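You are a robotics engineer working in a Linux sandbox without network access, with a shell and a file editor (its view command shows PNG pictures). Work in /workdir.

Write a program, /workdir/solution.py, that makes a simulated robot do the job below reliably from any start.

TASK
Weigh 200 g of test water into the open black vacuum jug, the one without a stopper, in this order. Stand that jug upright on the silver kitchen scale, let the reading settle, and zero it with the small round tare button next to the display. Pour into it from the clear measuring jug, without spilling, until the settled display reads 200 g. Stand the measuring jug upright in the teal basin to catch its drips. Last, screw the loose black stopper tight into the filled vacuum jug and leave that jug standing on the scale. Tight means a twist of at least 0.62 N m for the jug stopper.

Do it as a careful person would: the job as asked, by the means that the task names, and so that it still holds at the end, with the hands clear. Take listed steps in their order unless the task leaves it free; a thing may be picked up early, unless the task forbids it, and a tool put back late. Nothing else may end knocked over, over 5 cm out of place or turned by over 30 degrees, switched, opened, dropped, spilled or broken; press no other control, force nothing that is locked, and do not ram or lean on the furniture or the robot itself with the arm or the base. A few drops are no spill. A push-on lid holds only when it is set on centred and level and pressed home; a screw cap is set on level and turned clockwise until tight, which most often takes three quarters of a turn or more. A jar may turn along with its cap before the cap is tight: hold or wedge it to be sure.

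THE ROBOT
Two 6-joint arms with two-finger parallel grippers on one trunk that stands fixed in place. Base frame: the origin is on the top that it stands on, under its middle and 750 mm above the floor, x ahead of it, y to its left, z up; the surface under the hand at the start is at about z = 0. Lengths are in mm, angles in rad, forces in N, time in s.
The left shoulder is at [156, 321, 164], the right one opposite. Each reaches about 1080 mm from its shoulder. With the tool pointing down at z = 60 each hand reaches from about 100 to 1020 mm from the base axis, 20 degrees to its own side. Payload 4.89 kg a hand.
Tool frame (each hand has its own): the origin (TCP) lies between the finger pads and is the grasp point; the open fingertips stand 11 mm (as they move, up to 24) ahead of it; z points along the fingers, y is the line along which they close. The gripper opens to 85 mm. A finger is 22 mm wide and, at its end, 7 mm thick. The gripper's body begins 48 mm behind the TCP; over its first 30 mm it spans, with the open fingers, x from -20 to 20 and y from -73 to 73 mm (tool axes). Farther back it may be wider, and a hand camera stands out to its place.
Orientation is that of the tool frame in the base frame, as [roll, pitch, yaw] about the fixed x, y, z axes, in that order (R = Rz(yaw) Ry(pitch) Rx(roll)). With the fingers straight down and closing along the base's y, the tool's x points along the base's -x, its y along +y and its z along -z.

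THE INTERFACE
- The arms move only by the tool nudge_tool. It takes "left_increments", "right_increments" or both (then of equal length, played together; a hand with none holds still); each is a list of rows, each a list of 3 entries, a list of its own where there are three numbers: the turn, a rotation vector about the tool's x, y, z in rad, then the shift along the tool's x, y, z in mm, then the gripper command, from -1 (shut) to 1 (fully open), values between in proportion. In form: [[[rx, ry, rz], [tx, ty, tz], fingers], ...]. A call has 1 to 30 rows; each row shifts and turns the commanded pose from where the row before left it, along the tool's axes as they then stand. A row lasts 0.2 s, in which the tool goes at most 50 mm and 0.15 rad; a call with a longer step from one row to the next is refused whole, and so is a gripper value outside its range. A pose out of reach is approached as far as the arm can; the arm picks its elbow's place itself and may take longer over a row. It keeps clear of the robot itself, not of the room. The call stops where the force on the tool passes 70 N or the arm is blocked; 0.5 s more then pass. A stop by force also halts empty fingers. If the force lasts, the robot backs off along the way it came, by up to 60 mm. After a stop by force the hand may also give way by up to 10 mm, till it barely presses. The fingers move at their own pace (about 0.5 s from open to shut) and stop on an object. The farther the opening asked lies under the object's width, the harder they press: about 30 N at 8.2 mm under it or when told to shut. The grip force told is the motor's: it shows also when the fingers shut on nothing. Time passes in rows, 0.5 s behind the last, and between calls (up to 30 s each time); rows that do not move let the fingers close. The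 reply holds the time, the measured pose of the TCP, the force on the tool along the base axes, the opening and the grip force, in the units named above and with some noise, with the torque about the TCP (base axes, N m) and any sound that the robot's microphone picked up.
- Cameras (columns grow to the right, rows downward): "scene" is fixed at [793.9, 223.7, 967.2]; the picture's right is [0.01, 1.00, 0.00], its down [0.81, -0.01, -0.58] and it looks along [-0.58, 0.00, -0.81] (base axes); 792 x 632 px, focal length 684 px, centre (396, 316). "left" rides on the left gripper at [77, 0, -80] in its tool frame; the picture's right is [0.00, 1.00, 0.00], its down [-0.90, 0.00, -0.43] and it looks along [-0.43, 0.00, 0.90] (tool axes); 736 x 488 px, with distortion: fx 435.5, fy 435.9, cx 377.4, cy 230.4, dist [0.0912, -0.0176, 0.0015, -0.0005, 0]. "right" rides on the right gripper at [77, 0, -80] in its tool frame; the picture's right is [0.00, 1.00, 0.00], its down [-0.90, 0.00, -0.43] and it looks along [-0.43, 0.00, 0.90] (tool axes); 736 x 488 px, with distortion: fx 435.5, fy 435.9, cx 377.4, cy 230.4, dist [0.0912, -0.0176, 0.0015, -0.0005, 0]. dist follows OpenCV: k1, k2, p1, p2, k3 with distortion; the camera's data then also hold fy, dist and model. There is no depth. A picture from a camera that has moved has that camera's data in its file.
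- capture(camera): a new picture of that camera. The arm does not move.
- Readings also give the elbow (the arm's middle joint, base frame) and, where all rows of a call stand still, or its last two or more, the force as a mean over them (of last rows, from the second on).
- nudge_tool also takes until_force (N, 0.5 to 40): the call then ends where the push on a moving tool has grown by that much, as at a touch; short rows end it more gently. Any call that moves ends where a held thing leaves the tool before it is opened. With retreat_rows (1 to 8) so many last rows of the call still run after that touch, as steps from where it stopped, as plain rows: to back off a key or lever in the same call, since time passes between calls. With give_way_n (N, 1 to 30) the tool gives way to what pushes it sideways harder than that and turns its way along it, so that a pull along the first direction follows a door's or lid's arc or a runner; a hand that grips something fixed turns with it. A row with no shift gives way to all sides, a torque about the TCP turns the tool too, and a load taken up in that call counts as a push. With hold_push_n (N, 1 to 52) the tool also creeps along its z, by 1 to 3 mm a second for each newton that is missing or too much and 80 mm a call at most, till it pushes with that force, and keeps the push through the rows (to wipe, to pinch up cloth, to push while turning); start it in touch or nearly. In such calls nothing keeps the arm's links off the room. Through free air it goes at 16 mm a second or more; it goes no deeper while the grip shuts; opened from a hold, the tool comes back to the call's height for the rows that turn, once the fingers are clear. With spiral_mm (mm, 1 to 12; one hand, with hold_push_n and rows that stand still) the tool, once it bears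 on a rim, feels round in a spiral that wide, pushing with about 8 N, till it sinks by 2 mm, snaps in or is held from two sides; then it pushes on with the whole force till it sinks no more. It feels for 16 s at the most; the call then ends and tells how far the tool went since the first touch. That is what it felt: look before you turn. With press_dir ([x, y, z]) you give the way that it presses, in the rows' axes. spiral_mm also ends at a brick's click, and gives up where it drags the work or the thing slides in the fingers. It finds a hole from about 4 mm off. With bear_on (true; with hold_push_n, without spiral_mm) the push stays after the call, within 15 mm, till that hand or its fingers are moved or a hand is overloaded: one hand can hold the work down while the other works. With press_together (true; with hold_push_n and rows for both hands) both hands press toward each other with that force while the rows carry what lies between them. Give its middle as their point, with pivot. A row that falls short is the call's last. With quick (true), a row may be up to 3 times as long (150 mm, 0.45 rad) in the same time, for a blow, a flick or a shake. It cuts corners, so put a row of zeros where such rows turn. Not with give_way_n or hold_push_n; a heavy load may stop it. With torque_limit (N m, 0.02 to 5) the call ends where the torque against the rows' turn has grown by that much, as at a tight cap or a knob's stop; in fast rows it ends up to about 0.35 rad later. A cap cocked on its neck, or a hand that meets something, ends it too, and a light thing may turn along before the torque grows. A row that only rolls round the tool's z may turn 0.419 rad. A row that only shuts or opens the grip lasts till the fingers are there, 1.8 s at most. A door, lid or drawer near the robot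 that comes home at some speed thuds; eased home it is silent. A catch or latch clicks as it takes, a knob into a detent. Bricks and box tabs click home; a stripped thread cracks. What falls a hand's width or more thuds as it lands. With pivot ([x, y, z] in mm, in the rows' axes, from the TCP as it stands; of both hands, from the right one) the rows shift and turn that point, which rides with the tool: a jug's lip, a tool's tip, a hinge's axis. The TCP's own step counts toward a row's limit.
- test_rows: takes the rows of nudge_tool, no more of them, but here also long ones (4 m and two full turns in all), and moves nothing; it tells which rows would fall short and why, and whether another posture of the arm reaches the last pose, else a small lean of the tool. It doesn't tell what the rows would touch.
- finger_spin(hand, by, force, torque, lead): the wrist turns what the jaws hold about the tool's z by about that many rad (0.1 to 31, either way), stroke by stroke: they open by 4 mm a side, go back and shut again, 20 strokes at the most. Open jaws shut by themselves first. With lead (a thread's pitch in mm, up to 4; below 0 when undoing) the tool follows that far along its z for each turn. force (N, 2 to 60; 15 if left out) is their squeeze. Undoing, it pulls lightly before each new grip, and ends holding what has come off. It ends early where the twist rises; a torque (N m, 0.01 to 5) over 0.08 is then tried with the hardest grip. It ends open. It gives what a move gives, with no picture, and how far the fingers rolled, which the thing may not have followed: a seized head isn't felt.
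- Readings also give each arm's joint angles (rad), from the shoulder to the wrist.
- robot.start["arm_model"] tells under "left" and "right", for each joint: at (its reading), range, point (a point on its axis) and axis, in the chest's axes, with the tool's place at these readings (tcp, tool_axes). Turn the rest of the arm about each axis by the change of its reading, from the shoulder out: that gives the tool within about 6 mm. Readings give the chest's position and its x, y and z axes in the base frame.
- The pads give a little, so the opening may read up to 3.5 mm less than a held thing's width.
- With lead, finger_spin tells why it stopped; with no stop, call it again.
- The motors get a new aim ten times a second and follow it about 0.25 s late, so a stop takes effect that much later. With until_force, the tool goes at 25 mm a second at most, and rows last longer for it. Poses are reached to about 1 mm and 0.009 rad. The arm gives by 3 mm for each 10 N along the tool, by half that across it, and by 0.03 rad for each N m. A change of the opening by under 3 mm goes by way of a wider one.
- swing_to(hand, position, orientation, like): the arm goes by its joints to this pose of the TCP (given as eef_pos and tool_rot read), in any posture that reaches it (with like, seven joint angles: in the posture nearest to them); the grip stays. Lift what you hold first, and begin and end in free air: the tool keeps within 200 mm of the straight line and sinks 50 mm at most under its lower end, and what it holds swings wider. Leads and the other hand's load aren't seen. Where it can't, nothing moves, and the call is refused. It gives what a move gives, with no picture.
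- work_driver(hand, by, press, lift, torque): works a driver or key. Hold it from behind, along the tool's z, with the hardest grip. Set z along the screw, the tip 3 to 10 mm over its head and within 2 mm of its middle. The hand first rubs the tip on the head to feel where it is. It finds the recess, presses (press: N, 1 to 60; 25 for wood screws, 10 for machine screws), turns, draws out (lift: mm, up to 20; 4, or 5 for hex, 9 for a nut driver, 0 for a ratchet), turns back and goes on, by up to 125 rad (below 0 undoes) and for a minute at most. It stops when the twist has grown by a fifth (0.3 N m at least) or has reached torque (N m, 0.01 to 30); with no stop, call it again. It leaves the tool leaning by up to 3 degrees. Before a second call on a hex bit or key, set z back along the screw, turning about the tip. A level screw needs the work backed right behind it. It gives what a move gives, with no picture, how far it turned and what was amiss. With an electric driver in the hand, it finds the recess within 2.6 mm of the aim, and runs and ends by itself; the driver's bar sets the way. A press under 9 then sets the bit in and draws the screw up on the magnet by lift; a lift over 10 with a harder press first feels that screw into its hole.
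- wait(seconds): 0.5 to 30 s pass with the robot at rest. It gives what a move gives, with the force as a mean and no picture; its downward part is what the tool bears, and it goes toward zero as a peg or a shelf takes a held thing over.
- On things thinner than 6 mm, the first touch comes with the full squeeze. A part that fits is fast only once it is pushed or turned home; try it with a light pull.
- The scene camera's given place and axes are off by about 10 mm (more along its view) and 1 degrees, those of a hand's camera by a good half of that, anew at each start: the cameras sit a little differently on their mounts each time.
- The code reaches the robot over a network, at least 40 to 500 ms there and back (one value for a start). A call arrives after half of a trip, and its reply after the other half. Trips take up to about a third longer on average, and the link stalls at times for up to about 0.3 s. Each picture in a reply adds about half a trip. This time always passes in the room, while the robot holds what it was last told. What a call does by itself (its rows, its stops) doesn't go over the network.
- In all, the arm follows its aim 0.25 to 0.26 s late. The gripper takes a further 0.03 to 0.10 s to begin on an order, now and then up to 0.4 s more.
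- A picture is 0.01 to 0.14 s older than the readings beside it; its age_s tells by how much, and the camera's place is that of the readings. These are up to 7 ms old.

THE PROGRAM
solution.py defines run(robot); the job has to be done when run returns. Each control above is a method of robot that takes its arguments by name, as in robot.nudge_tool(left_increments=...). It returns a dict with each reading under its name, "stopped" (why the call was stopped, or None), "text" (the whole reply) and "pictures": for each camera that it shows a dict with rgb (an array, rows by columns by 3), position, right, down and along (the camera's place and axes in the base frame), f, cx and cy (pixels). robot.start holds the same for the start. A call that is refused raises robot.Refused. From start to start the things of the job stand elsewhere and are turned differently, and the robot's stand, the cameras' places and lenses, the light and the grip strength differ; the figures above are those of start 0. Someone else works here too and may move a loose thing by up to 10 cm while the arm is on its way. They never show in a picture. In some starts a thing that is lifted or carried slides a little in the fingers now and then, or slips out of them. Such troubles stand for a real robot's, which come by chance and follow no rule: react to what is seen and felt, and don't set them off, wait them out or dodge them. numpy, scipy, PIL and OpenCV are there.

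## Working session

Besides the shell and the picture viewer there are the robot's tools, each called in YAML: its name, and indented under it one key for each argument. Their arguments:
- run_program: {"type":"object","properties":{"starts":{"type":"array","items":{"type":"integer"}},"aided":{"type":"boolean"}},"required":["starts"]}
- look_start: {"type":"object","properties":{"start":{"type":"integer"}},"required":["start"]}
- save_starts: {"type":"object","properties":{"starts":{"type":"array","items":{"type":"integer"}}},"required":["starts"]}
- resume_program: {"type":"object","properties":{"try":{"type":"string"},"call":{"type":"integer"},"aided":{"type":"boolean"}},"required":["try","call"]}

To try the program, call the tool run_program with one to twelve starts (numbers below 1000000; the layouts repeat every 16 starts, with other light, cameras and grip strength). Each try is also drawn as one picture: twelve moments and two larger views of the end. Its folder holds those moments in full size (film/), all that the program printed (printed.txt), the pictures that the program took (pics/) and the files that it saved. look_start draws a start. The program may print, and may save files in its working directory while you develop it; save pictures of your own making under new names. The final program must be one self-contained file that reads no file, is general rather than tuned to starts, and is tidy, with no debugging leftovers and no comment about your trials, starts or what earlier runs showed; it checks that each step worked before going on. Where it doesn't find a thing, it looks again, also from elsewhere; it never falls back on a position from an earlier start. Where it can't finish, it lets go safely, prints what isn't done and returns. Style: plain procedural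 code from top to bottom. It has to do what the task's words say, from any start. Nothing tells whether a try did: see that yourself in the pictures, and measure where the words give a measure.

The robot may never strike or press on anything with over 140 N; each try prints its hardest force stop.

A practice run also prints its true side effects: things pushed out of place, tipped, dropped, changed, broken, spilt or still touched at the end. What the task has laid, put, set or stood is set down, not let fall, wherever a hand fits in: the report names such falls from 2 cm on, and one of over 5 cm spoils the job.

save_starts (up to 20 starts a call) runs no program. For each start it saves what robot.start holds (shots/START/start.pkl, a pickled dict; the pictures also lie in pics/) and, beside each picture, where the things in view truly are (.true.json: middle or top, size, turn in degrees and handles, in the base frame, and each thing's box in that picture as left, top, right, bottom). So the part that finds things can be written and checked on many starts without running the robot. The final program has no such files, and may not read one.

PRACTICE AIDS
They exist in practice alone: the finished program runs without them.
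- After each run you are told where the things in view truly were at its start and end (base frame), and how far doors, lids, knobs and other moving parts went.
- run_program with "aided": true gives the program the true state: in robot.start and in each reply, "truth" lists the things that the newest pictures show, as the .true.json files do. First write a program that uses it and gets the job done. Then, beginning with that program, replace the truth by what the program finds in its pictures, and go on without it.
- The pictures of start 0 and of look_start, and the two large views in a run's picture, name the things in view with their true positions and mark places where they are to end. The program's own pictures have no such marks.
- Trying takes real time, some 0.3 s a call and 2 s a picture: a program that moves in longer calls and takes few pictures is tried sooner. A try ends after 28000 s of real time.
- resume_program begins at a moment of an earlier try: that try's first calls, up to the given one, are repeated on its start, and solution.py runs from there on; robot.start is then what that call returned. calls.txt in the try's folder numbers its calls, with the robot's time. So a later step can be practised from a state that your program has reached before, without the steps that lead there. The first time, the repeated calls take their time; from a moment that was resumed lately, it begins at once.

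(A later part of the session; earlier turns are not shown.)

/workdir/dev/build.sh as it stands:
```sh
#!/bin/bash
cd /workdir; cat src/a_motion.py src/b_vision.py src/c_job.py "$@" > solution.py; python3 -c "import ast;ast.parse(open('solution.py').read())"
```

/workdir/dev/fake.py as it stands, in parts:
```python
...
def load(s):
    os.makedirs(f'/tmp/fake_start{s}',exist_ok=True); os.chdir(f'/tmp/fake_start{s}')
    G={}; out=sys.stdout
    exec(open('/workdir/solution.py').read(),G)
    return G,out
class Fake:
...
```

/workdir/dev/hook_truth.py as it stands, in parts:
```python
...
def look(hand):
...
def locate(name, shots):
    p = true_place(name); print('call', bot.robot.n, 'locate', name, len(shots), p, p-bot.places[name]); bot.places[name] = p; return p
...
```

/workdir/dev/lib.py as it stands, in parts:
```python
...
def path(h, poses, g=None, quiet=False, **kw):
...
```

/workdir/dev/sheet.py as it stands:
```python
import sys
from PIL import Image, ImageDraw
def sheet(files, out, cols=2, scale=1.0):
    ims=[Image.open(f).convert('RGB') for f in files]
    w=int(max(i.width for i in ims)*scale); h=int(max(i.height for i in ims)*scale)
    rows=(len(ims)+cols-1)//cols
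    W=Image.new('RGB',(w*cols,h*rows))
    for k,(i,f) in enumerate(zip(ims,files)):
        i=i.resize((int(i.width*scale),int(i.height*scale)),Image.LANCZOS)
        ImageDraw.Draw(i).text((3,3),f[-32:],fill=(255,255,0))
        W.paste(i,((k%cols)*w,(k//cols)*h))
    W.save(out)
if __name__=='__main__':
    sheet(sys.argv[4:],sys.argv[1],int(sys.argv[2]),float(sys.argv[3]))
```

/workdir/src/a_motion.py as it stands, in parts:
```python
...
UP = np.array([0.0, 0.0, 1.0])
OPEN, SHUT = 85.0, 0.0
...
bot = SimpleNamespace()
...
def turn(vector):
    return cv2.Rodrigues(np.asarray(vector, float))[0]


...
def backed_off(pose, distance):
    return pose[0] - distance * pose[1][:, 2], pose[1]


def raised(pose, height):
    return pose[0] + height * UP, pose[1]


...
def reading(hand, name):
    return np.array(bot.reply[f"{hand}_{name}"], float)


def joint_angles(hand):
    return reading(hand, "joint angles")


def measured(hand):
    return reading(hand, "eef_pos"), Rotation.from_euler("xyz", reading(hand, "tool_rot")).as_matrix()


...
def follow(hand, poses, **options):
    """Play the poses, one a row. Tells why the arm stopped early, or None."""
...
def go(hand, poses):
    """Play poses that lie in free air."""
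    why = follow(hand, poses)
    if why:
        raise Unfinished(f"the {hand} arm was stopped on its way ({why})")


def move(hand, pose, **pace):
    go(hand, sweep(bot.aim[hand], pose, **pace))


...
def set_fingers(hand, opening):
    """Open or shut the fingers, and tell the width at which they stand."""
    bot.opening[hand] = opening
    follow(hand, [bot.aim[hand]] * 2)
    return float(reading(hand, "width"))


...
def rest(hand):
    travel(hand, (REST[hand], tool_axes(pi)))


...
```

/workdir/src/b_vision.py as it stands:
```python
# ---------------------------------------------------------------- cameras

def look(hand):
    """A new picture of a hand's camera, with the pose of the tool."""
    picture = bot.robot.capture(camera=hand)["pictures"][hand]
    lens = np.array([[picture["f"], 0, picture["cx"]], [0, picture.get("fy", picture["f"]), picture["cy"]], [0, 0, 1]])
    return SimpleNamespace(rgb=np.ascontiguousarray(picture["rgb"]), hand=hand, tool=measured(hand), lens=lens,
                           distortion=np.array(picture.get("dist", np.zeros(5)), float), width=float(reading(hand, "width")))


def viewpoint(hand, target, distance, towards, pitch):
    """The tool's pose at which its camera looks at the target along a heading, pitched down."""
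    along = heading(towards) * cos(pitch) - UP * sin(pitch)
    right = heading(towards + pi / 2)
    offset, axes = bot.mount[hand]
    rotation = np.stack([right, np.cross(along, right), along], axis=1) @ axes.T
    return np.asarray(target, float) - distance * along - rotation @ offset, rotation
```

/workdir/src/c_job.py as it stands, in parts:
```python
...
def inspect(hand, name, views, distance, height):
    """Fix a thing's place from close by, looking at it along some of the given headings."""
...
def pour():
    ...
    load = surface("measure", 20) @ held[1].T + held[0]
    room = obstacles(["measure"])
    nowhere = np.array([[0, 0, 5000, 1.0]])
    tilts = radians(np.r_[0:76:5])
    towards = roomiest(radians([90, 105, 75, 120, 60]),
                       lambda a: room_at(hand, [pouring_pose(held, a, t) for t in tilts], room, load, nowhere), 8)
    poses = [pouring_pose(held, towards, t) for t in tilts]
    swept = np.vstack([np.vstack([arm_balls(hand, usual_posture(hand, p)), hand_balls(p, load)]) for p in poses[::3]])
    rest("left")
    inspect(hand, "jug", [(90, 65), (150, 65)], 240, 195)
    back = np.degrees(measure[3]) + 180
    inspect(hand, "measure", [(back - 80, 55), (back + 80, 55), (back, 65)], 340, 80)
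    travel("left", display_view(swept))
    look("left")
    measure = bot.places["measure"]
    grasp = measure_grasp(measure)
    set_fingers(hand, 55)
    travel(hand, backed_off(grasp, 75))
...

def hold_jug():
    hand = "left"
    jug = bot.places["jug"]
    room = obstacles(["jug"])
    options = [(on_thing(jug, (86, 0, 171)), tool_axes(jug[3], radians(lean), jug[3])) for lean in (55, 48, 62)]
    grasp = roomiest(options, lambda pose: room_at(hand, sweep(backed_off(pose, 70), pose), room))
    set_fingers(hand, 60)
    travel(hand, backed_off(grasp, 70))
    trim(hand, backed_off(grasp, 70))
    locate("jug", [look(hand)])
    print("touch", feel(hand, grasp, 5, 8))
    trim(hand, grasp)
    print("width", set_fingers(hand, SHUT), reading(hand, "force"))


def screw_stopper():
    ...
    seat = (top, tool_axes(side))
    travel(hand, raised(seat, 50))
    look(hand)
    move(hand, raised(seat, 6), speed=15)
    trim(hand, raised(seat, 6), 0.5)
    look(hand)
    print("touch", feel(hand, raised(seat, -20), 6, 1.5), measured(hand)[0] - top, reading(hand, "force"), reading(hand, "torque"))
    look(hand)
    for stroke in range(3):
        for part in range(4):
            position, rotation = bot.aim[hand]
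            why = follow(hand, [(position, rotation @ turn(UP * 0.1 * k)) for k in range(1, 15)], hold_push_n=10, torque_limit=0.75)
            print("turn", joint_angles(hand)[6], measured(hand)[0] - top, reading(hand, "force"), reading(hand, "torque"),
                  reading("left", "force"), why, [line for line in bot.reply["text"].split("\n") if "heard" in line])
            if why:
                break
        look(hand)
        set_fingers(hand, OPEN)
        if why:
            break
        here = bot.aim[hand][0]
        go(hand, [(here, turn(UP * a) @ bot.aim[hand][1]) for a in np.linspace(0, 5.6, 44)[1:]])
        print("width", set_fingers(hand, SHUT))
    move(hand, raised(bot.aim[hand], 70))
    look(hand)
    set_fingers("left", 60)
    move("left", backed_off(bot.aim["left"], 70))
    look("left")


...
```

View /workdir/start0/pics/000_scene.png

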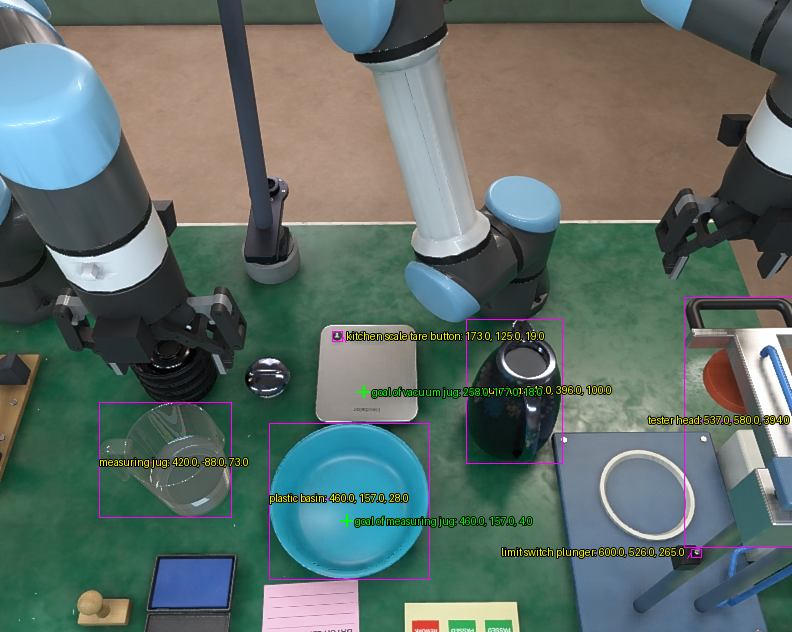

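```bash
cd /workdir && python3 - <<'E'
import json,numpy as np,pickle
for k in range(16):
    T={}
    for c in ['scene','left','right']:
        for t in json.load(open(f'shots/{k}/pics/000_{c}.true.json'))['things']: T[t['name']]=t
    f=lambda n:(np.round(T[n].get('centre',T[n].get('top'))[:2]).tolist(),round(T[n].get('yaw',0))) if n in T else None
    print(k,'tare',f('kitchen scale tare button'),'vac',f('vacuum jug'),'meas',f('measuring jug'),'basin',f('basin'))
d=pickle.load(open('shots/0/start.pkl','rb'))
print(d['arm_model']['left'])
T={}
for c in ['scene','left','right']:
    for t in json.load(open(f'shots/7/pics/000_{c}.true.json'))['things']: T[t['name']]=t
for n,t in T.items(): print(n,{k:v for k,v in t.items() if k not in('name','box')})
E
```

```text
0 tare ([173.0, 125.0], 0) vac ([346.0, 396.0], -179) meas ([420.0, -88.0], -90) basin ([460.0, 157.0], -90)
1 tare ([109.0, 148.0], 0) vac ([245.0, 401.0], -83) meas ([356.0, -65.0], -90) basin ([396.0, 180.0], -90)
2 tare ([173.0, -32.0], 0) vac ([262.0, 274.0], 105) meas ([420.0, -245.0], -90) basin ([460.0, 0.0], -90)
3 tare ([107.0, -2.0], 0) vac ([235.0, 332.0], -75) meas ([354.0, -215.0], -90) basin ([401.0, 48.0], 86)
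4 tare ([116.0, 148.0], 0) vac ([308.0, 449.0], -20) meas ([362.0, -134.0], -105) basin ([403.0, 180.0], -90)
5 tare ([173.0, 17.0], 0) vac ([247.0, 326.0], 39) meas ([424.0, -180.0], 111) basin ([460.0, 49.0], -90)
6 tare ([173.0, 41.0], 0) vac ([373.0, 314.0], 32) meas ([412.0, -194.0], -97) basin ([460.0, 73.0], -90)
7 tare ([173.0, -25.0], 0) vac ([481.0, 290.0], -174) meas ([420.0, -238.0], -90) basin ([460.0, 7.0], -90)
8 tare ([133.0, -2.0], 0) vac ([283.0, 340.0], 107) meas ([380.0, -215.0], -90) basin ([420.0, 30.0], -90)
9 tare ([173.0, 110.0], 0) vac ([373.0, 372.0], 161) meas ([445.0, -150.0], 83) basin ([460.0, 142.0], -90)
10 tare ([173.0, 80.0], 0) vac ([288.0, 434.0], -90) meas ([420.0, -133.0], -90) basin ([457.0, 87.0], -89)
11 tare ([109.0, -2.0], 0) vac ([235.0, 305.0], 111) meas ([357.0, -235.0], -87) basin ([411.0, 9.0], -87)
12 tare ([99.0, 148.0], 0) vac ([324.0, 527.0], -28) meas ([346.0, -65.0], -90) basin ([386.0, 180.0], -90)
13 tare ([124.0, -52.0], 0) vac ([233.0, 218.0], 6) meas ([371.0, -265.0], -90) basin ([411.0, -20.0], -90)
14 tare ([145.0, -102.0], 0) vac ([375.0, 176.0], 152) meas ([392.0, -315.0], -90) basin ([432.0, -70.0], -90)
15 tare ([78.0, 148.0], 0) vac ([329.0, 533.0], -74) meas ([325.0, -65.0], -90) basin ([383.0, 220.0], 92)
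{'at': [-0.77353, -0.38031, 0.0, 1.60029, 1.21999, 1.5708, -0.77353], 'range': [[-2.96706, 2.96706], [-1.65806, 1.95477], [0.0, 0.0], [0.03491, 2.86234], [-1.15192, 4.76475], [-2.96706, 2.96706], [-3.05433, 3.05433]], 'point': [[60.0, 420.0, 0.0], [156.4, 321.3, 0.0], [156.4, 321.3, 0.0], [-48.0, 304.8, 394.7], [215.4, 562.0, 529.4], [304.1, 471.1, 529.4], [375.7, 541.0, 429.4]], 'axis': [[0.0, 0.0, -1.0], [-0.6987, 0.7154, 0.0], [0.0, 0.0, 0.0], [-0.6987, 0.7154, 0.0], [0.6987, -0.7154, 0.0], [0.7154, 0.6987, -0.0001], [0.0, 0.0001, 1.0]], 'slides': [False, False, False, False, False, False, False], 'tcp': [375.7, 540.9, 287.3], 'tool_axes': [[-1.0, 0.0, 0.0], [0.0, 1.0, -0.0001], [0.0, -0.0001, -1.0]]}
vacuum jug {'centre': [481.0, 290.0, 100.0], 'size': [173.0, 135.0, 200.0], 'yaw': -174.0, 'tilt': 0, 'foot_top_z': [0.0, 200.0], 'handles': [[561.0, 299.0, 122.0]]}
kitchen scale pan {'top': [258.0, 27.0, 18.0], 'size': [136.0, 100.0], 'yaw': -90.0}
kitchen scale tare button {'centre': [173.0, -25.0, 19.0], 'handles': [[173.0, -25.0, 21.0]], 'moves': 'slides', 'axis': [0.0, 0.0, -1.0], 'now': -0.0, 'shut_open': [0.0, 2.0]}
measuring jug {'centre': [420.0, -238.0, 73.0], 'size': [173.0, 120.0, 145.0], 'yaw': -90.0, 'tilt': 0, 'foot_top_z': [0.0, 145.0], 'handles': [[420.0, -318.0, 80.0]]}
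basin {'top': [460.0, 7.0, 4.0], 'size': [119.0, 119.0], 'yaw': -90.0}
tester head {'centre': [537.0, 480.0, 394.0], 'handles': [[380.0, 480.0, 393.0]], 'moves': 'slides', 'axis': [0.0, 0.0, -1.0], 'now': 0.0, 'shut_open': [0.0, 107.0]}
limit switch plunger {'centre': [600.0, 425.0, 265.0], 'moves': 'slides', 'axis': [0.0, 0.0, -1.0], 'now': -0.0, 'shut_open': [0.0, 8.0]}
```

```bash
cd /workdir && cat > dev/plan_hold.py <<'E'
import sys; sys.path.insert(0,'/workdir/dev')
from fake import *
from numpy import radians,pi
res={}
for k in [0,1,7,12,13,14,15,3]:
    G,out=load(k); sys.stdout=out
    F=Fake(G,k); G['connect'](G['Spy'](F)); bot=G['bot']
    import io,contextlib
    with contextlib.redirect_stdout(io.StringIO()):
        for h in('left','right'): G['get_ready'](h)
        G['find_all']([])
    bot.places['measure']=np.r_[bot.places['basin'][:3]+[0,16,4],-pi/2]
    for hd in (30,45,60,75,90):
        jug=np.r_[G['on_thing'](bot.places['scale'],(6,4,18)),radians(hd)]; bot.places['jug']=jug
        room=G['obstacles'](['jug'])
        top=jug[:3]+[0,0,217]
        other=np.vstack([G['hand_balls']((top,G['tool_axes'](a))) for a in np.arange(0,6.28,.5)]+[G['arm_balls']('right',G['usual_posture']('right',(top,G['tool_axes'](pi))))])
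        for lean,(r,z) in [(35,(92,160)),(45,(92,160)),(55,(92,160)),(65,(97,148)),(80,(100,130))]:
            for cam in (0,pi):
                pose=(G['on_thing'](jug,(r,0,z)),G['tool_axes'](jug[3]+cam,radians(lean),jug[3]))
                c=G['room_at']('left',G['sweep'](G['backed_off'](pose,70),pose)[::2],room,None,other)
                res.setdefault((hd,lean,round(cam)),[]).append(c)
for key,v in res.items(): print(key,' '.join('%5.0f'%x for x in v))
E
python3 dev/plan_hold.py
```

```text
(30, 35, 0)   -23     8     8     6     8     8    -5     8
(30, 35, 3)   -29   -29   -29   -29   -29   -29   -29   -29
(30, 45, 0)   -36 -1000    26 -1000    26    26 -1000    20
(30, 45, 3)   -36   -22   -22   -22   -22   -22   -31   -22
(30, 55, 0) -1000 -1000    19 -1000    28    28 -1000    -2
(30, 55, 3)   -42   -42    -3   -40    -3    -3   -51    -3
(30, 65, 0) -1000 -1000     7 -1000    20    20 -1000   -15
(30, 65, 3)   -42   -51     7   -54    20    20   -59   -15
(30, 80, 0) -1000 -1000 -1000 -1000 -1000 -1000 -1000 -1000
(30, 80, 3)   -42   -70   -12   -72   -12   -12   -76   -25
(45, 35, 0)     3     3    11    -3    11    11   -18    11
(45, 35, 3)   -25   -25   -25   -25   -25   -25   -25   -25
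(45, 45, 0)   -31 -1000    -8   -27     4    29 -1000     5
(45, 45, 3)   -31   -19   -17   -27   -17   -17   -43   -17
(45, 55, 0) -1000 -1000   -36 -1000   -22    21 -1000   -31
(45, 55, 3)   -42   -40   -36   -47   -22     1   -61   -31
(45, 65, 0) -1000 -1000   -42 -1000   -39     6 -1000   -42
(45, 65, 3)   -42   -48   -42   -51   -39     6   -65   -42
(45, 80, 0) -1000 -1000 -1000 -1000 -1000    -7 -1000 -1000
(45, 80, 3)   -42   -59   -42   -62   -42    -7   -64   -42
(60, 35, 0)     8 -1000     8 -1000     8     8 -1000     8
(60, 35, 3)   -29   -29   -29   -29   -29   -29   -37   -29
(60, 45, 0) -1000 -1000    10 -1000    26    18 -1000    26
(60, 45, 3)   -22   -32   -22   -41   -22   -22   -59   -22
(60, 55, 0) -1000 -1000   -16 -1000    30    -3 -1000    42
(60, 55, 3)   -42   -53   -16   -62    -3    -3   -79    -3
(60, 65, 0) -1000 -1000   -42 -1000     4   -26 -1000 -1000
(60, 65, 3)   -42   -54   -42   -61     4   -26   -78    16
(60, 80, 0) -1000 -1000 -1000 -1000   -38   -42 -1000 -1000
(60, 80, 3)   -42   -52   -42   -54   -38   -42   -54   -32
(75, 35, 0)    10 -1000    10 -1000    10    10 -1000    10
(75, 35, 3)   -25   -31   -25   -35   -25   -25   -60   -25
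(75, 45, 0) -1000 -1000    28 -1000    28    28 -1000    28
(75, 45, 3)   -18   -53   -18   -68   -18   -18   -82   -18
(75, 55, 0) -1000 -1000    45 -1000    45    45 -1000    45
(75, 55, 3)    -4   -73    -0   -71    -0    -0   -84    -0
(75, 65, 0) -1000 -1000    43 -1000    59    59 -1000 -1000
(75, 65, 3)    -8   -71    32   -80    32    32   -72    32
(75, 80, 0) -1000 -1000 -1000 -1000 -1000    44 -1000 -1000
(75, 80, 3)   -24   -46    -7   -45    49    43   -54    47
(90, 35, 0)     8 -1000     8 -1000     8     8 -1000     8
(90, 35, 3)   -29   -82   -29 -1000   -29   -29 -1000   -29
(90, 45, 0) -1000 -1000    26 -1000    26    26 -1000    26
(90, 45, 3)   -21   -80   -21   -82   -21   -21 -1000   -21
(90, 55, 0) -1000 -1000    43 -1000    43    43 -1000 -1000
(90, 55, 3)   -14   -85    -3   -86    -3    -3 -1000   -44
(90, 65, 0) -1000 -1000 -1000 -1000 -1000 -1000 -1000 -1000
(90, 65, 3)   -22   -91    29   -84 -1000 -1000   -95   -59
(90, 80, 0) -1000 -1000 -1000 -1000 -1000 -1000 -1000 -1000
(90, 80, 3)    -3   -42    59   -40 -1000 -1000 -1000 -1000
```

```bash
cd /workdir && python3 - <<'E'
import re
s=open('src/c_job.py').read()
s=s.replace('''    hold_jug()
    inspect(hand, "jug", [(150, 65), (90, 65)], 210, 195)''','''    rest("left")
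    inspect(hand, "jug", [(150, 65), (90, 65)], 210, 195)''')
s=s.replace('''    set_fingers("left", 60)
    move("left", backed_off(bot.aim["left"], 70))
    look("left")
''','')
old=s[s.index('    for stroke in range(3):'):s.index('    move(hand, raised(bot.aim[hand], 70))')]
new='''    for stroke in range(3):
        push = (10, 20, 30)[stroke]
        for part in range(8):
            position, rotation = bot.aim[hand]
            why = follow(hand, [(position, rotation @ turn(UP * 0.07 * k)) for k in range(1, 11)], hold_push_n=push, torque_limit=0.75)
            print("turn", joint_angles(hand)[6], measured(hand)[0] - top, reading(hand, "force"), reading(hand, "torque"), why)
            if why:
                break
        look(hand)
        locate("jug", [])
        set_fingers(hand, OPEN)
        if why:
            break
        here = bot.aim[hand][0]
        go(hand, [(here, turn(UP * a) @ bot.aim[hand][1]) for a in np.linspace(0, 5.6, 44)[1:]])
        print("width", set_fingers(hand, SHUT))
'''
s=s.replace(old,new)
open('src/c_job.py','w').write(s)
E
dev/build.sh dev/hook_truth.py; timeout 550 python3 dev/fake.py 0 1 2 3 4 5 6 7 2>&1 | cut -c1-700
```

```text
== 0 9s inspect scale 2 | travel inspect 14 14 | travel inspect 12 15 | inspect jug 3 | stand_jug_on_scale run 89 22 | press_tare run 1 14 | pour run 1 19 | travel inspect 12 10 | inspect jug 2 | travel inspect 12 15 | inspect measure 3 | display_view pour 1 24 | stand_measure_in_basin run 1 58 | travel inspect 14 10 | travel inspect 12 10 | inspect jug 2 | inspect stopper 2 | screw_stopper run 1 22 | inspect jug 0 | inspect jug 0 | inspect jug 0
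== 1 5s inspect scale 2 | travel inspect 12 14 | inspect jug 3 | stand_jug_on_scale run 1 24 | press_tare run 1 14 | pour run 1 19 | travel inspect 12 -5 | inspect measure 3 | display_view pour 1 24 | stand_measure_in_basin run 1 59 | travel inspect 14 6 | travel inspect 12 6 | inspect jug 2 | inspect stopper 2 | screw_stopper run 1 22 | inspect jug 0 | inspect jug 0 | inspect jug 0
== 2 3s inspect scale 2 | inspect jug 3 | stand_jug_on_scale run 1 26 | press_tare run 6 12 | pour run 1 19 | inspect jug 2 | inspect measure 3 | display_view pour 1 25 | travel pour 14 10 | stand_measure_in_basin run 1 59 | inspect jug 2 | inspect stopper 2 | screw_stopper run 1 22 | inspect jug 0 | inspect jug 0 | inspect jug 0
== 3 2s inspect scale 2 | inspect jug 3 | stand_jug_on_scale run 1 29 | press_tare run 30 -16 | Traceback (most recent call last): | File "<string>", line 787, in run | File "<string>", line 719, in run | File "<string>", line 533, in press_tare | File "<string>", line 780, in roomiest | File "<string>", line 236, in roomiest | Unfinished: there is no for the hand
== 4 12s inspect scale 2 | travel inspect 14 14 | travel inspect 12 15 | inspect jug 3 | stand_jug_on_scale run 89 15 | press_tare run 1 14 | pour run 1 19 | travel inspect 12 11 | travel inspect 12 -9 | inspect measure 3 | display_view pour 1 26 | stand_measure_in_basin run 1 59 | travel inspect 14 1 | travel inspect 12 1 | inspect jug 2 | travel inspect 14 15 | inspect stopper 2 | screw_stopper run 1 22 | inspect jug 0 | inspect jug 0 | inspect jug 0
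== 5 6s inspect scale 2 | travel inspect 12 7 | travel inspect 12 8 | inspect jug 3 | stand_jug_on_scale run 1 22 | press_tare run 2 16 | pour run 1 19 | inspect jug 2 | inspect measure 3 | display_view pour 1 25 | stand_measure_in_basin run 1 59 | inspect jug 2 | inspect stopper 2 | screw_stopper run 1 22 | inspect jug 0 | inspect jug 0 | inspect jug 0
== 6 4s inspect scale 2 | inspect jug 3 | stand_jug_on_scale run 6 25 | press_tare run 4 20 | pour run 1 19 | inspect jug 2 | inspect measure 3 | display_view pour 1 25 | stand_measure_in_basin run 1 59 | inspect jug 2 | inspect stopper 2 | screw_stopper run 1 22 | inspect jug 0 | inspect jug 0 | inspect jug 0
== 7 15s inspect scale 2 | inspect jug 3 | stand_jug_on_scale run 182 17 | press_tare run 1 13 | travel press_tare 14 13 | pour run 1 19 | inspect jug 2 | inspect measure 3 | display_view pour 1 26 | travel pour 14 12 | stand_measure_in_basin run 1 59 | inspect jug 2 | inspect stopper 2 | screw_stopper run 1 22 | inspect jug 0 | inspect jug 0 | inspect jug 0
```

```bash
cd /workdir && timeout 550 python3 dev/fake.py 8 9 10 11 12 13 14 15 2>&1 | cut -c1-700
```

```text
== 8 6s swing [ 59. 840. 516.] | swing [-113.  638.  578.] | swing [-98. 405. 594.] | swing [ 64. 272. 566.] | swing [260. 300. 500.] | inspect scale 2 | inspect jug 3 | stand_jug_on_scale run 1 25 | press_tare run 30 2 | travel press_tare 14 2 | pour run 2 20 | travel rest 14 4 | inspect jug 2 | inspect measure 3 | display_view pour 1 26 | travel pour 14 -2 | travel pour 14 3 | stand_measure_in_basin run 1 59 | inspect jug 2 | inspect stopper 2 | screw_stopper run 1 22 | inspect jug 0 | inspect jug 0 | inspect jug 0
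== 9 29s inspect scale 2 | travel inspect 14 13 | travel inspect 12 12 | inspect jug 3 | stand_jug_on_scale run 364 15 | press_tare run 1 14 | pour run 1 19 | inspect jug 2 | travel inspect 12 -1000 | inspect measure 2 | display_view pour 1 24 | stand_measure_in_basin run 1 59 | inspect jug 2 | inspect stopper 2 | screw_stopper run 1 22 | inspect jug 0 | inspect jug 0 | inspect jug 0
== 10 3s inspect scale 2 | inspect jug 3 | stand_jug_on_scale run 1 27 | press_tare run 4 20 | pour run 1 19 | inspect jug 2 | inspect measure 3 | display_view pour 1 26 | stand_measure_in_basin run 1 59 | inspect jug 2 | inspect stopper 2 | screw_stopper run 1 22 | inspect jug 0 | inspect jug 0 | inspect jug 0
== 11 2s inspect scale 2 | inspect jug 3 | stand_jug_on_scale run 1 33 | press_tare run 30 -15 | Traceback (most recent call last): | File "<string>", line 787, in run | File "<string>", line 719, in run | File "<string>", line 533, in press_tare | File "<string>", line 780, in roomiest | File "<string>", line 236, in roomiest | Unfinished: there is no for the hand
== 12 52s inspect scale 2 | travel inspect 14 7 | travel inspect 12 8 | travel inspect 12 8 | inspect jug 3 | stand_jug_on_scale run 707 17 | press_tare run 1 14 | travel press_tare 14 15 | pour run 1 19 | travel inspect 12 0 | inspect jug 2 | travel inspect 12 3 | inspect measure 3 | display_view pour 1 26 | stand_measure_in_basin run 1 59 | travel inspect 14 12 | travel inspect 12 12 | inspect jug 2 | inspect stopper 2 | screw_stopper run 8 27 | inspect jug 0 | inspect jug 0 | inspect jug 0
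== 13 6s inspect scale 2 | inspect jug 3 | stand_jug_on_scale run 1 25 | press_tare run 30 0 | travel press_tare 14 0 | pour run 4 16 | travel rest 14 1 | inspect jug 2 | inspect measure 3 | display_view pour 10 18 | travel pour 14 -6 | Traceback (most recent call last): | File "<string>", line 787, in run | File "<string>", line 720, in run | File "<string>", line 590, in pour | File "<string>", line 328, in travel | File "<string>", line 780, in roomiest | File "<string>", line 236, in roomiest | Unfinished: there is no for the hand
== 14 3s inspect scale 2 | inspect jug 3 | stand_jug_on_scale run 6 26 | press_tare run 10 14 | pour run 4 19 | inspect jug 2 | travel inspect 12 -1000 | inspect measure 2 | display_view pour 10 16 | travel pour 14 -5 | Traceback (most recent call last): | File "<string>", line 787, in run | File "<string>", line 720, in run | File "<string>", line 590, in pour | File "<string>", line 328, in travel | File "<string>", line 780, in roomiest | File "<string>", line 236, in roomiest | Unfinished: there is no for the hand
== 15 48s inspect scale 2 | travel inspect 14 9 | travel inspect 12 11 | travel inspect 12 11 | inspect jug 3 | stand_jug_on_scale run 643 18 | press_tare run 1 14 | travel press_tare 14 14 | pour run 1 19 | travel rest 14 5 | inspect jug 2 | inspect measure 3 | display_view pour 1 25 | travel pour 14 9 | stand_measure_in_basin run 1 59 | travel rest 14 5 | travel inspect 14 12 | inspect jug 2 | travel inspect 14 5 | inspect stopper 2 | screw_stopper run 10 22 | travel screw_stopper 14 7 | inspect jug 0 | inspect jug 0 | inspect jug 0
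```

```bash
cd /workdir && sed -i 's/^OFFSETS = .*/OFFSETS = {0:(0,0), 2:(8,0), 6:(-7,0), 10:(0,9)}/' dev/hook_truth.py && dev/build.sh dev/hook_truth.py && tail -3 solution.py
```

```text
    except Exception: traceback.print_exc(file=sys.stdout)
    print('end time', bot.reply['time'])
OFFSETS = {0:(0,0), 2:(8,0), 6:(-7,0), 10:(0,9)}
```

run_program:
  starts: [0,2]
  aided: true

```text
start 0: the program ran to its end; ended at 60 s after 22 calls; force stops 0; side effects: none; picture: runs/008_start0/film.png
truly, at the start (base frame, mm): vacuum jug middle [346.0, 396.0, 100.0], turned -179.0 degrees; kitchen scale pan top [258.0, 177.0, 18.0], turned -90.0 degrees; kitchen scale tare button middle [173.0, 125.0, 19.0], slid to -0.0 (shut 0.0, open 2.0); measuring jug middle [420.0, -88.0, 73.0], turned -90.0 degrees; basin top [460.0, 157.0, 4.0], turned -90.0 degrees; tester head middle [537.0, 580.0, 394.0], slid to 0.0 (shut 0.0, open 107.0); limit switch plunger middle [600.0, 526.0, 265.0], slid to -0.0 (shut 0.0, open 8.0); yellow test button middle [414.0, 770.0, 95.0], slid to -0.0 (shut 0.0, open 4.0); plastic basin middle [460.0, 157.0, 28.0], turned -90.0 degrees
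truly, at the end (base frame, mm): vacuum jug middle [346.0, 396.0, 100.0], turned -179.0 degrees; kitchen scale pan top [258.0, 177.0, 18.0], turned -90.0 degrees; kitchen scale tare button middle [173.0, 125.0, 19.0], slid to -0.0 (shut 0.0, open 2.0); measuring jug middle [420.0, -88.0, 73.0], turned -90.0 degrees; basin top [460.0, 157.0, 4.0], turned -90.0 degrees; spray bottle trigger middle [383.0, -625.0, 225.0], turned to -0.0 degrees (shut 0.0, open 20.0); tester head middle [537.0, 580.0, 394.0], slid to 0.0 (shut 0.0, open 107.0); jug base middle [240.0, -123.0, 90.0], turned 78.0 degrees; pressure screw middle [240.0, -123.0, 81.0], turned to -0.0 degrees (shut 0.0, open 180.0); jug base middle [240.0, -123.0, 66.0], turned -88.0 degrees
truly, parts that move: kitchen scale tare button slides from 0 (shut) to 2 (open) mm: -0 at the start, -0 to -0 on the way, -0 at the end; tester head slides from 0 (shut) to 107 (open) mm: 0 at the start, 0 to 0 on the way, 0 at the end; limit switch plunger slides from 0 (shut) to 8 (open) mm: -0 at the start, -0 to -0 on the way, -0 at the end; yellow test button slides from 0 (shut) to 4 (open) mm: -0 at the start, -0 to -0 on the way, -0 at the end; pressure screw turns from 0 (shut) to 180 (open) degrees: -0 at the start, -0 to -0 on the way, -0 at the end; spray bottle trigger turns from 0 (shut) to 20 (open) degrees: -0 at the start, -0 to -0 on the way, -0 at the end

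start 2: the program ran to its end; ended at 54 s after 22 calls; force stops 0; side effects: none; picture: runs/008_start2/film.png
truly, at the start (base frame, mm): vacuum jug middle [262.0, 274.0, 100.0], turned 105.0 degrees; kitchen scale pan top [258.0, 20.0, 18.0], turned -90.0 degrees; kitchen scale tare button middle [173.0, -32.0, 19.0], slid to -0.0 (shut 0.0, open 2.0); measuring jug middle [420.0, -245.0, 73.0], turned -90.0 degrees; basin top [460.0, 0.0, 4.0], turned -90.0 degrees; tester head middle [537.0, 480.0, 394.0], slid to 0.0 (shut 0.0, open 107.0); limit switch plunger middle [600.0, 425.0, 265.0], slid to -0.0 (shut 0.0, open 8.0); rubber stamp middle [600.0, -320.0, 39.0], turned -90.0 degrees; red main switch middle [579.0, -502.0, 81.0], turned to 90.0 degrees (shut 0.0, open 90.0); ink pad middle [600.0, -210.0, 8.0], turned -90.0 degrees; yellow test button middle [414.0, 670.0, 95.0], slid to -0.0 (shut 0.0, open 4.0); jug base middle [240.0, -280.0, 90.0], turned 78.0 degrees
truly, at the end (base frame, mm): vacuum jug middle [268.0, 280.0, 100.0], turned 99.0 degrees; kitchen scale pan top [258.0, 20.0, 18.0], turned -90.0 degrees; kitchen scale tare button middle [173.0, -32.0, 19.0], slid to -0.0 (shut 0.0, open 2.0); measuring jug middle [420.0, -245.0, 73.0], turned -90.0 degrees; basin top [460.0, 0.0, 4.0], turned -90.0 degrees; tester head middle [537.0, 480.0, 394.0], slid to 0.0 (shut 0.0, open 107.0); jug base middle [240.0, -280.0, 90.0], turned 78.0 degrees; pressure screw middle [240.0, -280.0, 81.0], turned to -0.0 degrees (shut 0.0, open 180.0); jug base middle [240.0, -280.0, 66.0], turned -88.0 degrees; jug base middle [240.0, -280.0, 42.0], turned -9.0 degrees; limit switch plunger middle [600.0, 425.0, 265.0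], slid to -0.0 (shut 0.0, open 8.0); jug base middle [240.0, -280.0, 18.0], turned 135.0 degrees
truly, parts that move: kitchen scale tare button slides from 0 (shut) to 2 (open) mm: -0 at the start, -0 to -0 on the way, -0 at the end; tester head slides from 0 (shut) to 107 (open) mm: 0 at the start, 0 to 0 on the way, 0 at the end; limit switch plunger slides from 0 (shut) to 8 (open) mm: -0 at the start, -0 to -0 on the way, -0 at the end; red main switch turns from 0 (shut) to 90 (open) degrees: 90 at the start, 90 to 90 on the way, 90 at the end; yellow test button slides from 0 (shut) to 4 (open) mm: -0 at the start, -0 to -0 on the way, -0 at the end; pressure screw turns from 0 (shut) to 180 (open) degrees: -0 at the start, -0 to -0 on the way, -0 at the end
```

```bash
cd /workdir; for r in runs/008_*; do cat $r/log.txt; ls $r; cat $r/calls.txt | tail -5; done
```

```text
offset (0, 0)
found jug [327.   395.67   0.     0.02]
found measure [420.   -73.     0.    -1.57]
found basin [460. 157.   0.   0.]
found stopper None
found scale [258. 177.   0.   0.]
found stack [ 240. -123.    0.    0.]
Traceback (most recent call last):
  File "solution.py", line 787, in run
    try: _run(Spy(robot))
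         ~~~~^^^^^^^^^^^^
  File "solution.py", line 718, in run
    stand_jug_on_scale()
    ~~~~~~~~~~~~~~~~~~^^
  File "solution.py", line 483, in stand_jug_on_scale
    inspect(hand, "scale", [(0, 75), (60, 70)], 340, 0)
    ~~~~~~~^^^^^^^^^^^^^^^^^^^^^^^^^^^^^^^^^^^^^^^^^^^^
  File "solution.py", line 419, in inspect
    shots, room = [], obstacles()
                      ~~~~~~~~~^^
  File "solution.py", line 201, in obstacles
    parts += [on_thing(place, surface(name)) for name, place in bot.places.items() if name not in ignore]
              ~~~~~~~~^^^^^^^^^^^^^^^^^^^^^^
  File "solution.py", line 77, in on_thing
    return np.asarray(points, float) @ turn(UP * place[3]).T + place[:3]
                                                 ~~~~~^^^
TypeError: 'NoneType' object is not subscriptable
end time 59.4
calls.txt
film
film.png
log.txt
pics
printed.txt
s004_r_survey.pkl
s006_r_survey.pkl
s008_r_survey.pkl
s011_r_survey.pkl
s014_l_survey.pkl
s016_l_survey.pkl
s018_l_survey.pkl
s021_l_survey.pkl
solution.py
18 44.7 s capture
19 51.6 s nudge_tool
20 54.2 s nudge_tool
21 54.5 s capture
22 59.4 s nudge_tool
offset (8, 0)
found jug [265.03 298.77   0.    -1.41]
found measure [ 420.   -230.      0.     -1.57]
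found basin None
found stopper [ 250. -140.    0.    0.]
found scale [258.  20.   0.   0.]
found stack [ 240. -280.    0.    0.]
Traceback (most recent call last):
  File "solution.py", line 787, in run
    try: _run(Spy(robot))
         ~~~~^^^^^^^^^^^^
  File "solution.py", line 718, in run
    stand_jug_on_scale()
    ~~~~~~~~~~~~~~~~~~^^
  File "solution.py", line 483, in stand_jug_on_scale
    inspect(hand, "scale", [(0, 75), (60, 70)], 340, 0)
    ~~~~~~~^^^^^^^^^^^^^^^^^^^^^^^^^^^^^^^^^^^^^^^^^^^^
  File "solution.py", line 419, in inspect
    shots, room = [], obstacles()
                      ~~~~~~~~~^^
  File "solution.py", line 201, in obstacles
    parts += [on_thing(place, surface(name)) for name, place in bot.places.items() if name not in ignore]
              ~~~~~~~~^^^^^^^^^^^^^^^^^^^^^^
  File "solution.py", line 77, in on_thing
    return np.asarray(points, float) @ turn(UP * place[3]).T + place[:3]
                                                 ~~~~~^^^
TypeError: 'NoneType' object is not subscriptable
end time 53.7
calls.txt
film
film.png
log.txt
pics
printed.txt
s004_r_survey.pkl
s006_r_survey.pkl
s008_r_survey.pkl
s011_r_survey.pkl
s014_l_survey.pkl
s016_l_survey.pkl
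s018_l_survey.pkl
s021_l_survey.pkl
solution.py
18 39.6 s capture
19 46.3 s nudge_tool
20 48.8 s nudge_tool
21 48.9 s capture
22 53.7 s nudge_tool
```

View /workdir/runs/008_start2/film.png

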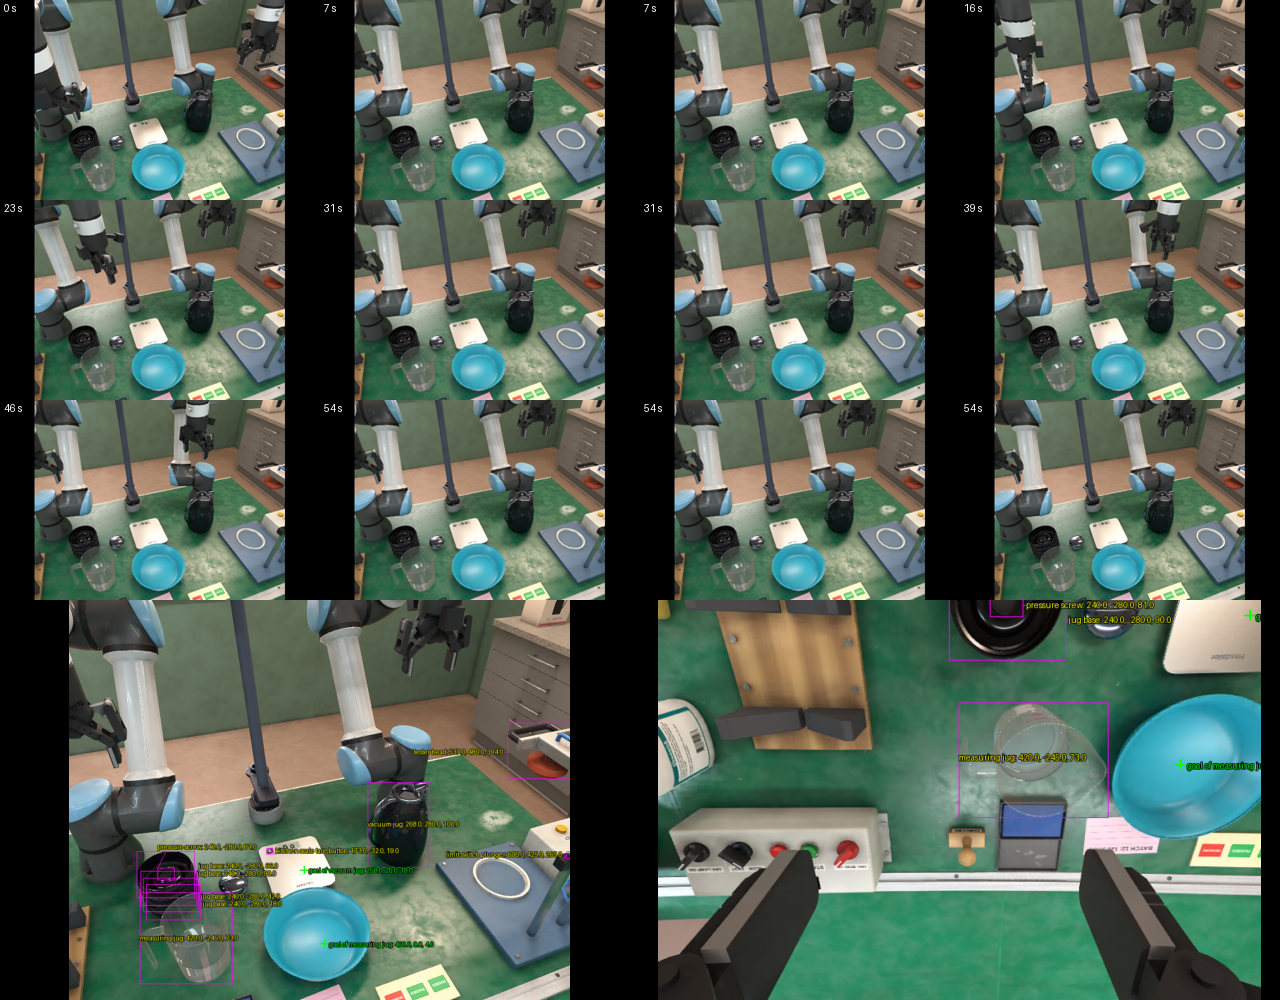

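```bash
cd /workdir && python3 - <<'E'
import pickle,glob,numpy as np
np.set_printoptions(precision=1,suppress=True,linewidth=200)
for f in sorted(glob.glob('runs/008_start2/s*.pkl')):
    d=pickle.load(open(f,'rb')); print(f,d['tool'][0],d['places']['jug'],d['seen'])
d=pickle.load(open('shots/2/start.pkl','rb')); print(d['left_eef_pos'],d['left_joint angles'])
E
cat runs/008_start2/calls.txt; ls runs/008_start2/film; python3 dev/sheet.py dev/a.png 2 0.9 $(ls runs/008_start2/film/*.png runs/008_start2/film/*.jpg 2>/dev/null | sed -n '1p;2p;8p;9p')
```

```text
runs/008_start2/s004_r_survey.pkl [ 219.6 -149.   453.6] [265.  298.8   0.   -1.4] ['vacuum jug', 'kitchen scale pan', 'kitchen scale tare button', 'measuring jug', 'basin', 'tester head', 'jug base', 'pressure screw', 'jug base', 'limit switch plunger', 'jug stopper', 'jug base']
runs/008_start2/s006_r_survey.pkl [ 366.8 -179.   439.6] [265.  298.8   0.   -1.4] ['vacuum jug', 'kitchen scale pan', 'kitchen scale tare button', 'measuring jug', 'basin', 'tester head', 'jug base', 'pressure screw', 'jug base', 'limit switch plunger', 'jug base', 'jug stopper']
runs/008_start2/s008_r_survey.pkl [ 330.1 -251.8  438.7] [265.  298.8   0.   -1.4] ['vacuum jug', 'kitchen scale pan', 'kitchen scale tare button', 'measuring jug', 'basin', 'tester head', 'jug base', 'pressure screw', 'jug base', 'jug base', 'limit switch plunger', 'jug base', 'jug stopper']
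runs/008_start2/s011_r_survey.pkl [ 330.7 -127.1  439.4] [265.  298.8   0.   -1.4] ['vacuum jug', 'kitchen scale pan', 'kitchen scale tare button', 'measuring jug', 'basin', 'tester head', 'jug base', 'pressure screw', 'jug base', 'jug stopper', 'limit switch plunger', 'jug base']
runs/008_start2/s014_l_survey.pkl [222.8 287.7 454.1] [265.  298.8   0.   -1.4] ['vacuum jug', 'kitchen scale pan', 'kitchen scale tare button', 'measuring jug', 'basin', 'tester head', 'jug base', 'pressure screw', 'jug base', 'jug base', 'limit switch plunger', 'jug base']
runs/008_start2/s016_l_survey.pkl [368.2 259.4 437.9] [265.  298.8   0.   -1.4] ['vacuum jug', 'kitchen scale pan', 'kitchen scale tare button', 'measuring jug', 'basin', 'tester head', 'limit switch plunger', 'jug base', 'pressure screw', 'jug base', 'jug base', 'jug base']
runs/008_start2/s018_l_survey.pkl [280.4 228.9 438.4] [265.  298.8   0.   -1.4] ['vacuum jug', 'kitchen scale pan', 'kitchen scale tare button', 'measuring jug', 'basin', 'tester head', 'jug base', 'pressure screw', 'jug base', 'limit switch plunger', 'jug base', 'jug base']
runs/008_start2/s021_l_survey.pkl [278.9 211.8 439.5] [265.  298.8   0.   -1.4] ['vacuum jug', 'kitchen scale pan', 'kitchen scale tare button', 'measuring jug', 'basin', 'tester head', 'jug base', 'pressure screw', 'jug base', 'limit switch plunger', 'jug base', 'jug base']
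[408.9, 384.3, 440.4] [-0.29, -0.358, 0.0, 1.616, 1.258, 1.571, -0.29]
1 3.5 s nudge_tool
2 6.7 s nudge_tool
3 9.2 s nudge_tool
4 9.4 s capture
5 11.5 s nudge_tool
6 11.7 s capture
7 16.4 s nudge_tool
8 16.6 s capture
9 23.4 s nudge_tool
10 25.8 s nudge_tool
11 25.9 s capture
12 30.7 s nudge_tool
13 32.1 s nudge_tool
14 32.4 s capture
15 34.5 s nudge_tool
16 34.6 s capture
17 39.4 s nudge_tool
18 39.6 s capture
19 46.3 s nudge_tool
20 48.8 s nudge_tool
21 48.9 s capture
22 53.7 s nudge_tool
00_0s.png
01_7s.png
02_7s.png
03_16s.png
04_23s.png
05_31s.png
06_31s.png
07_39s.png
08_46s.png
09_54s.png
10_54s.png
11_54s.png
```

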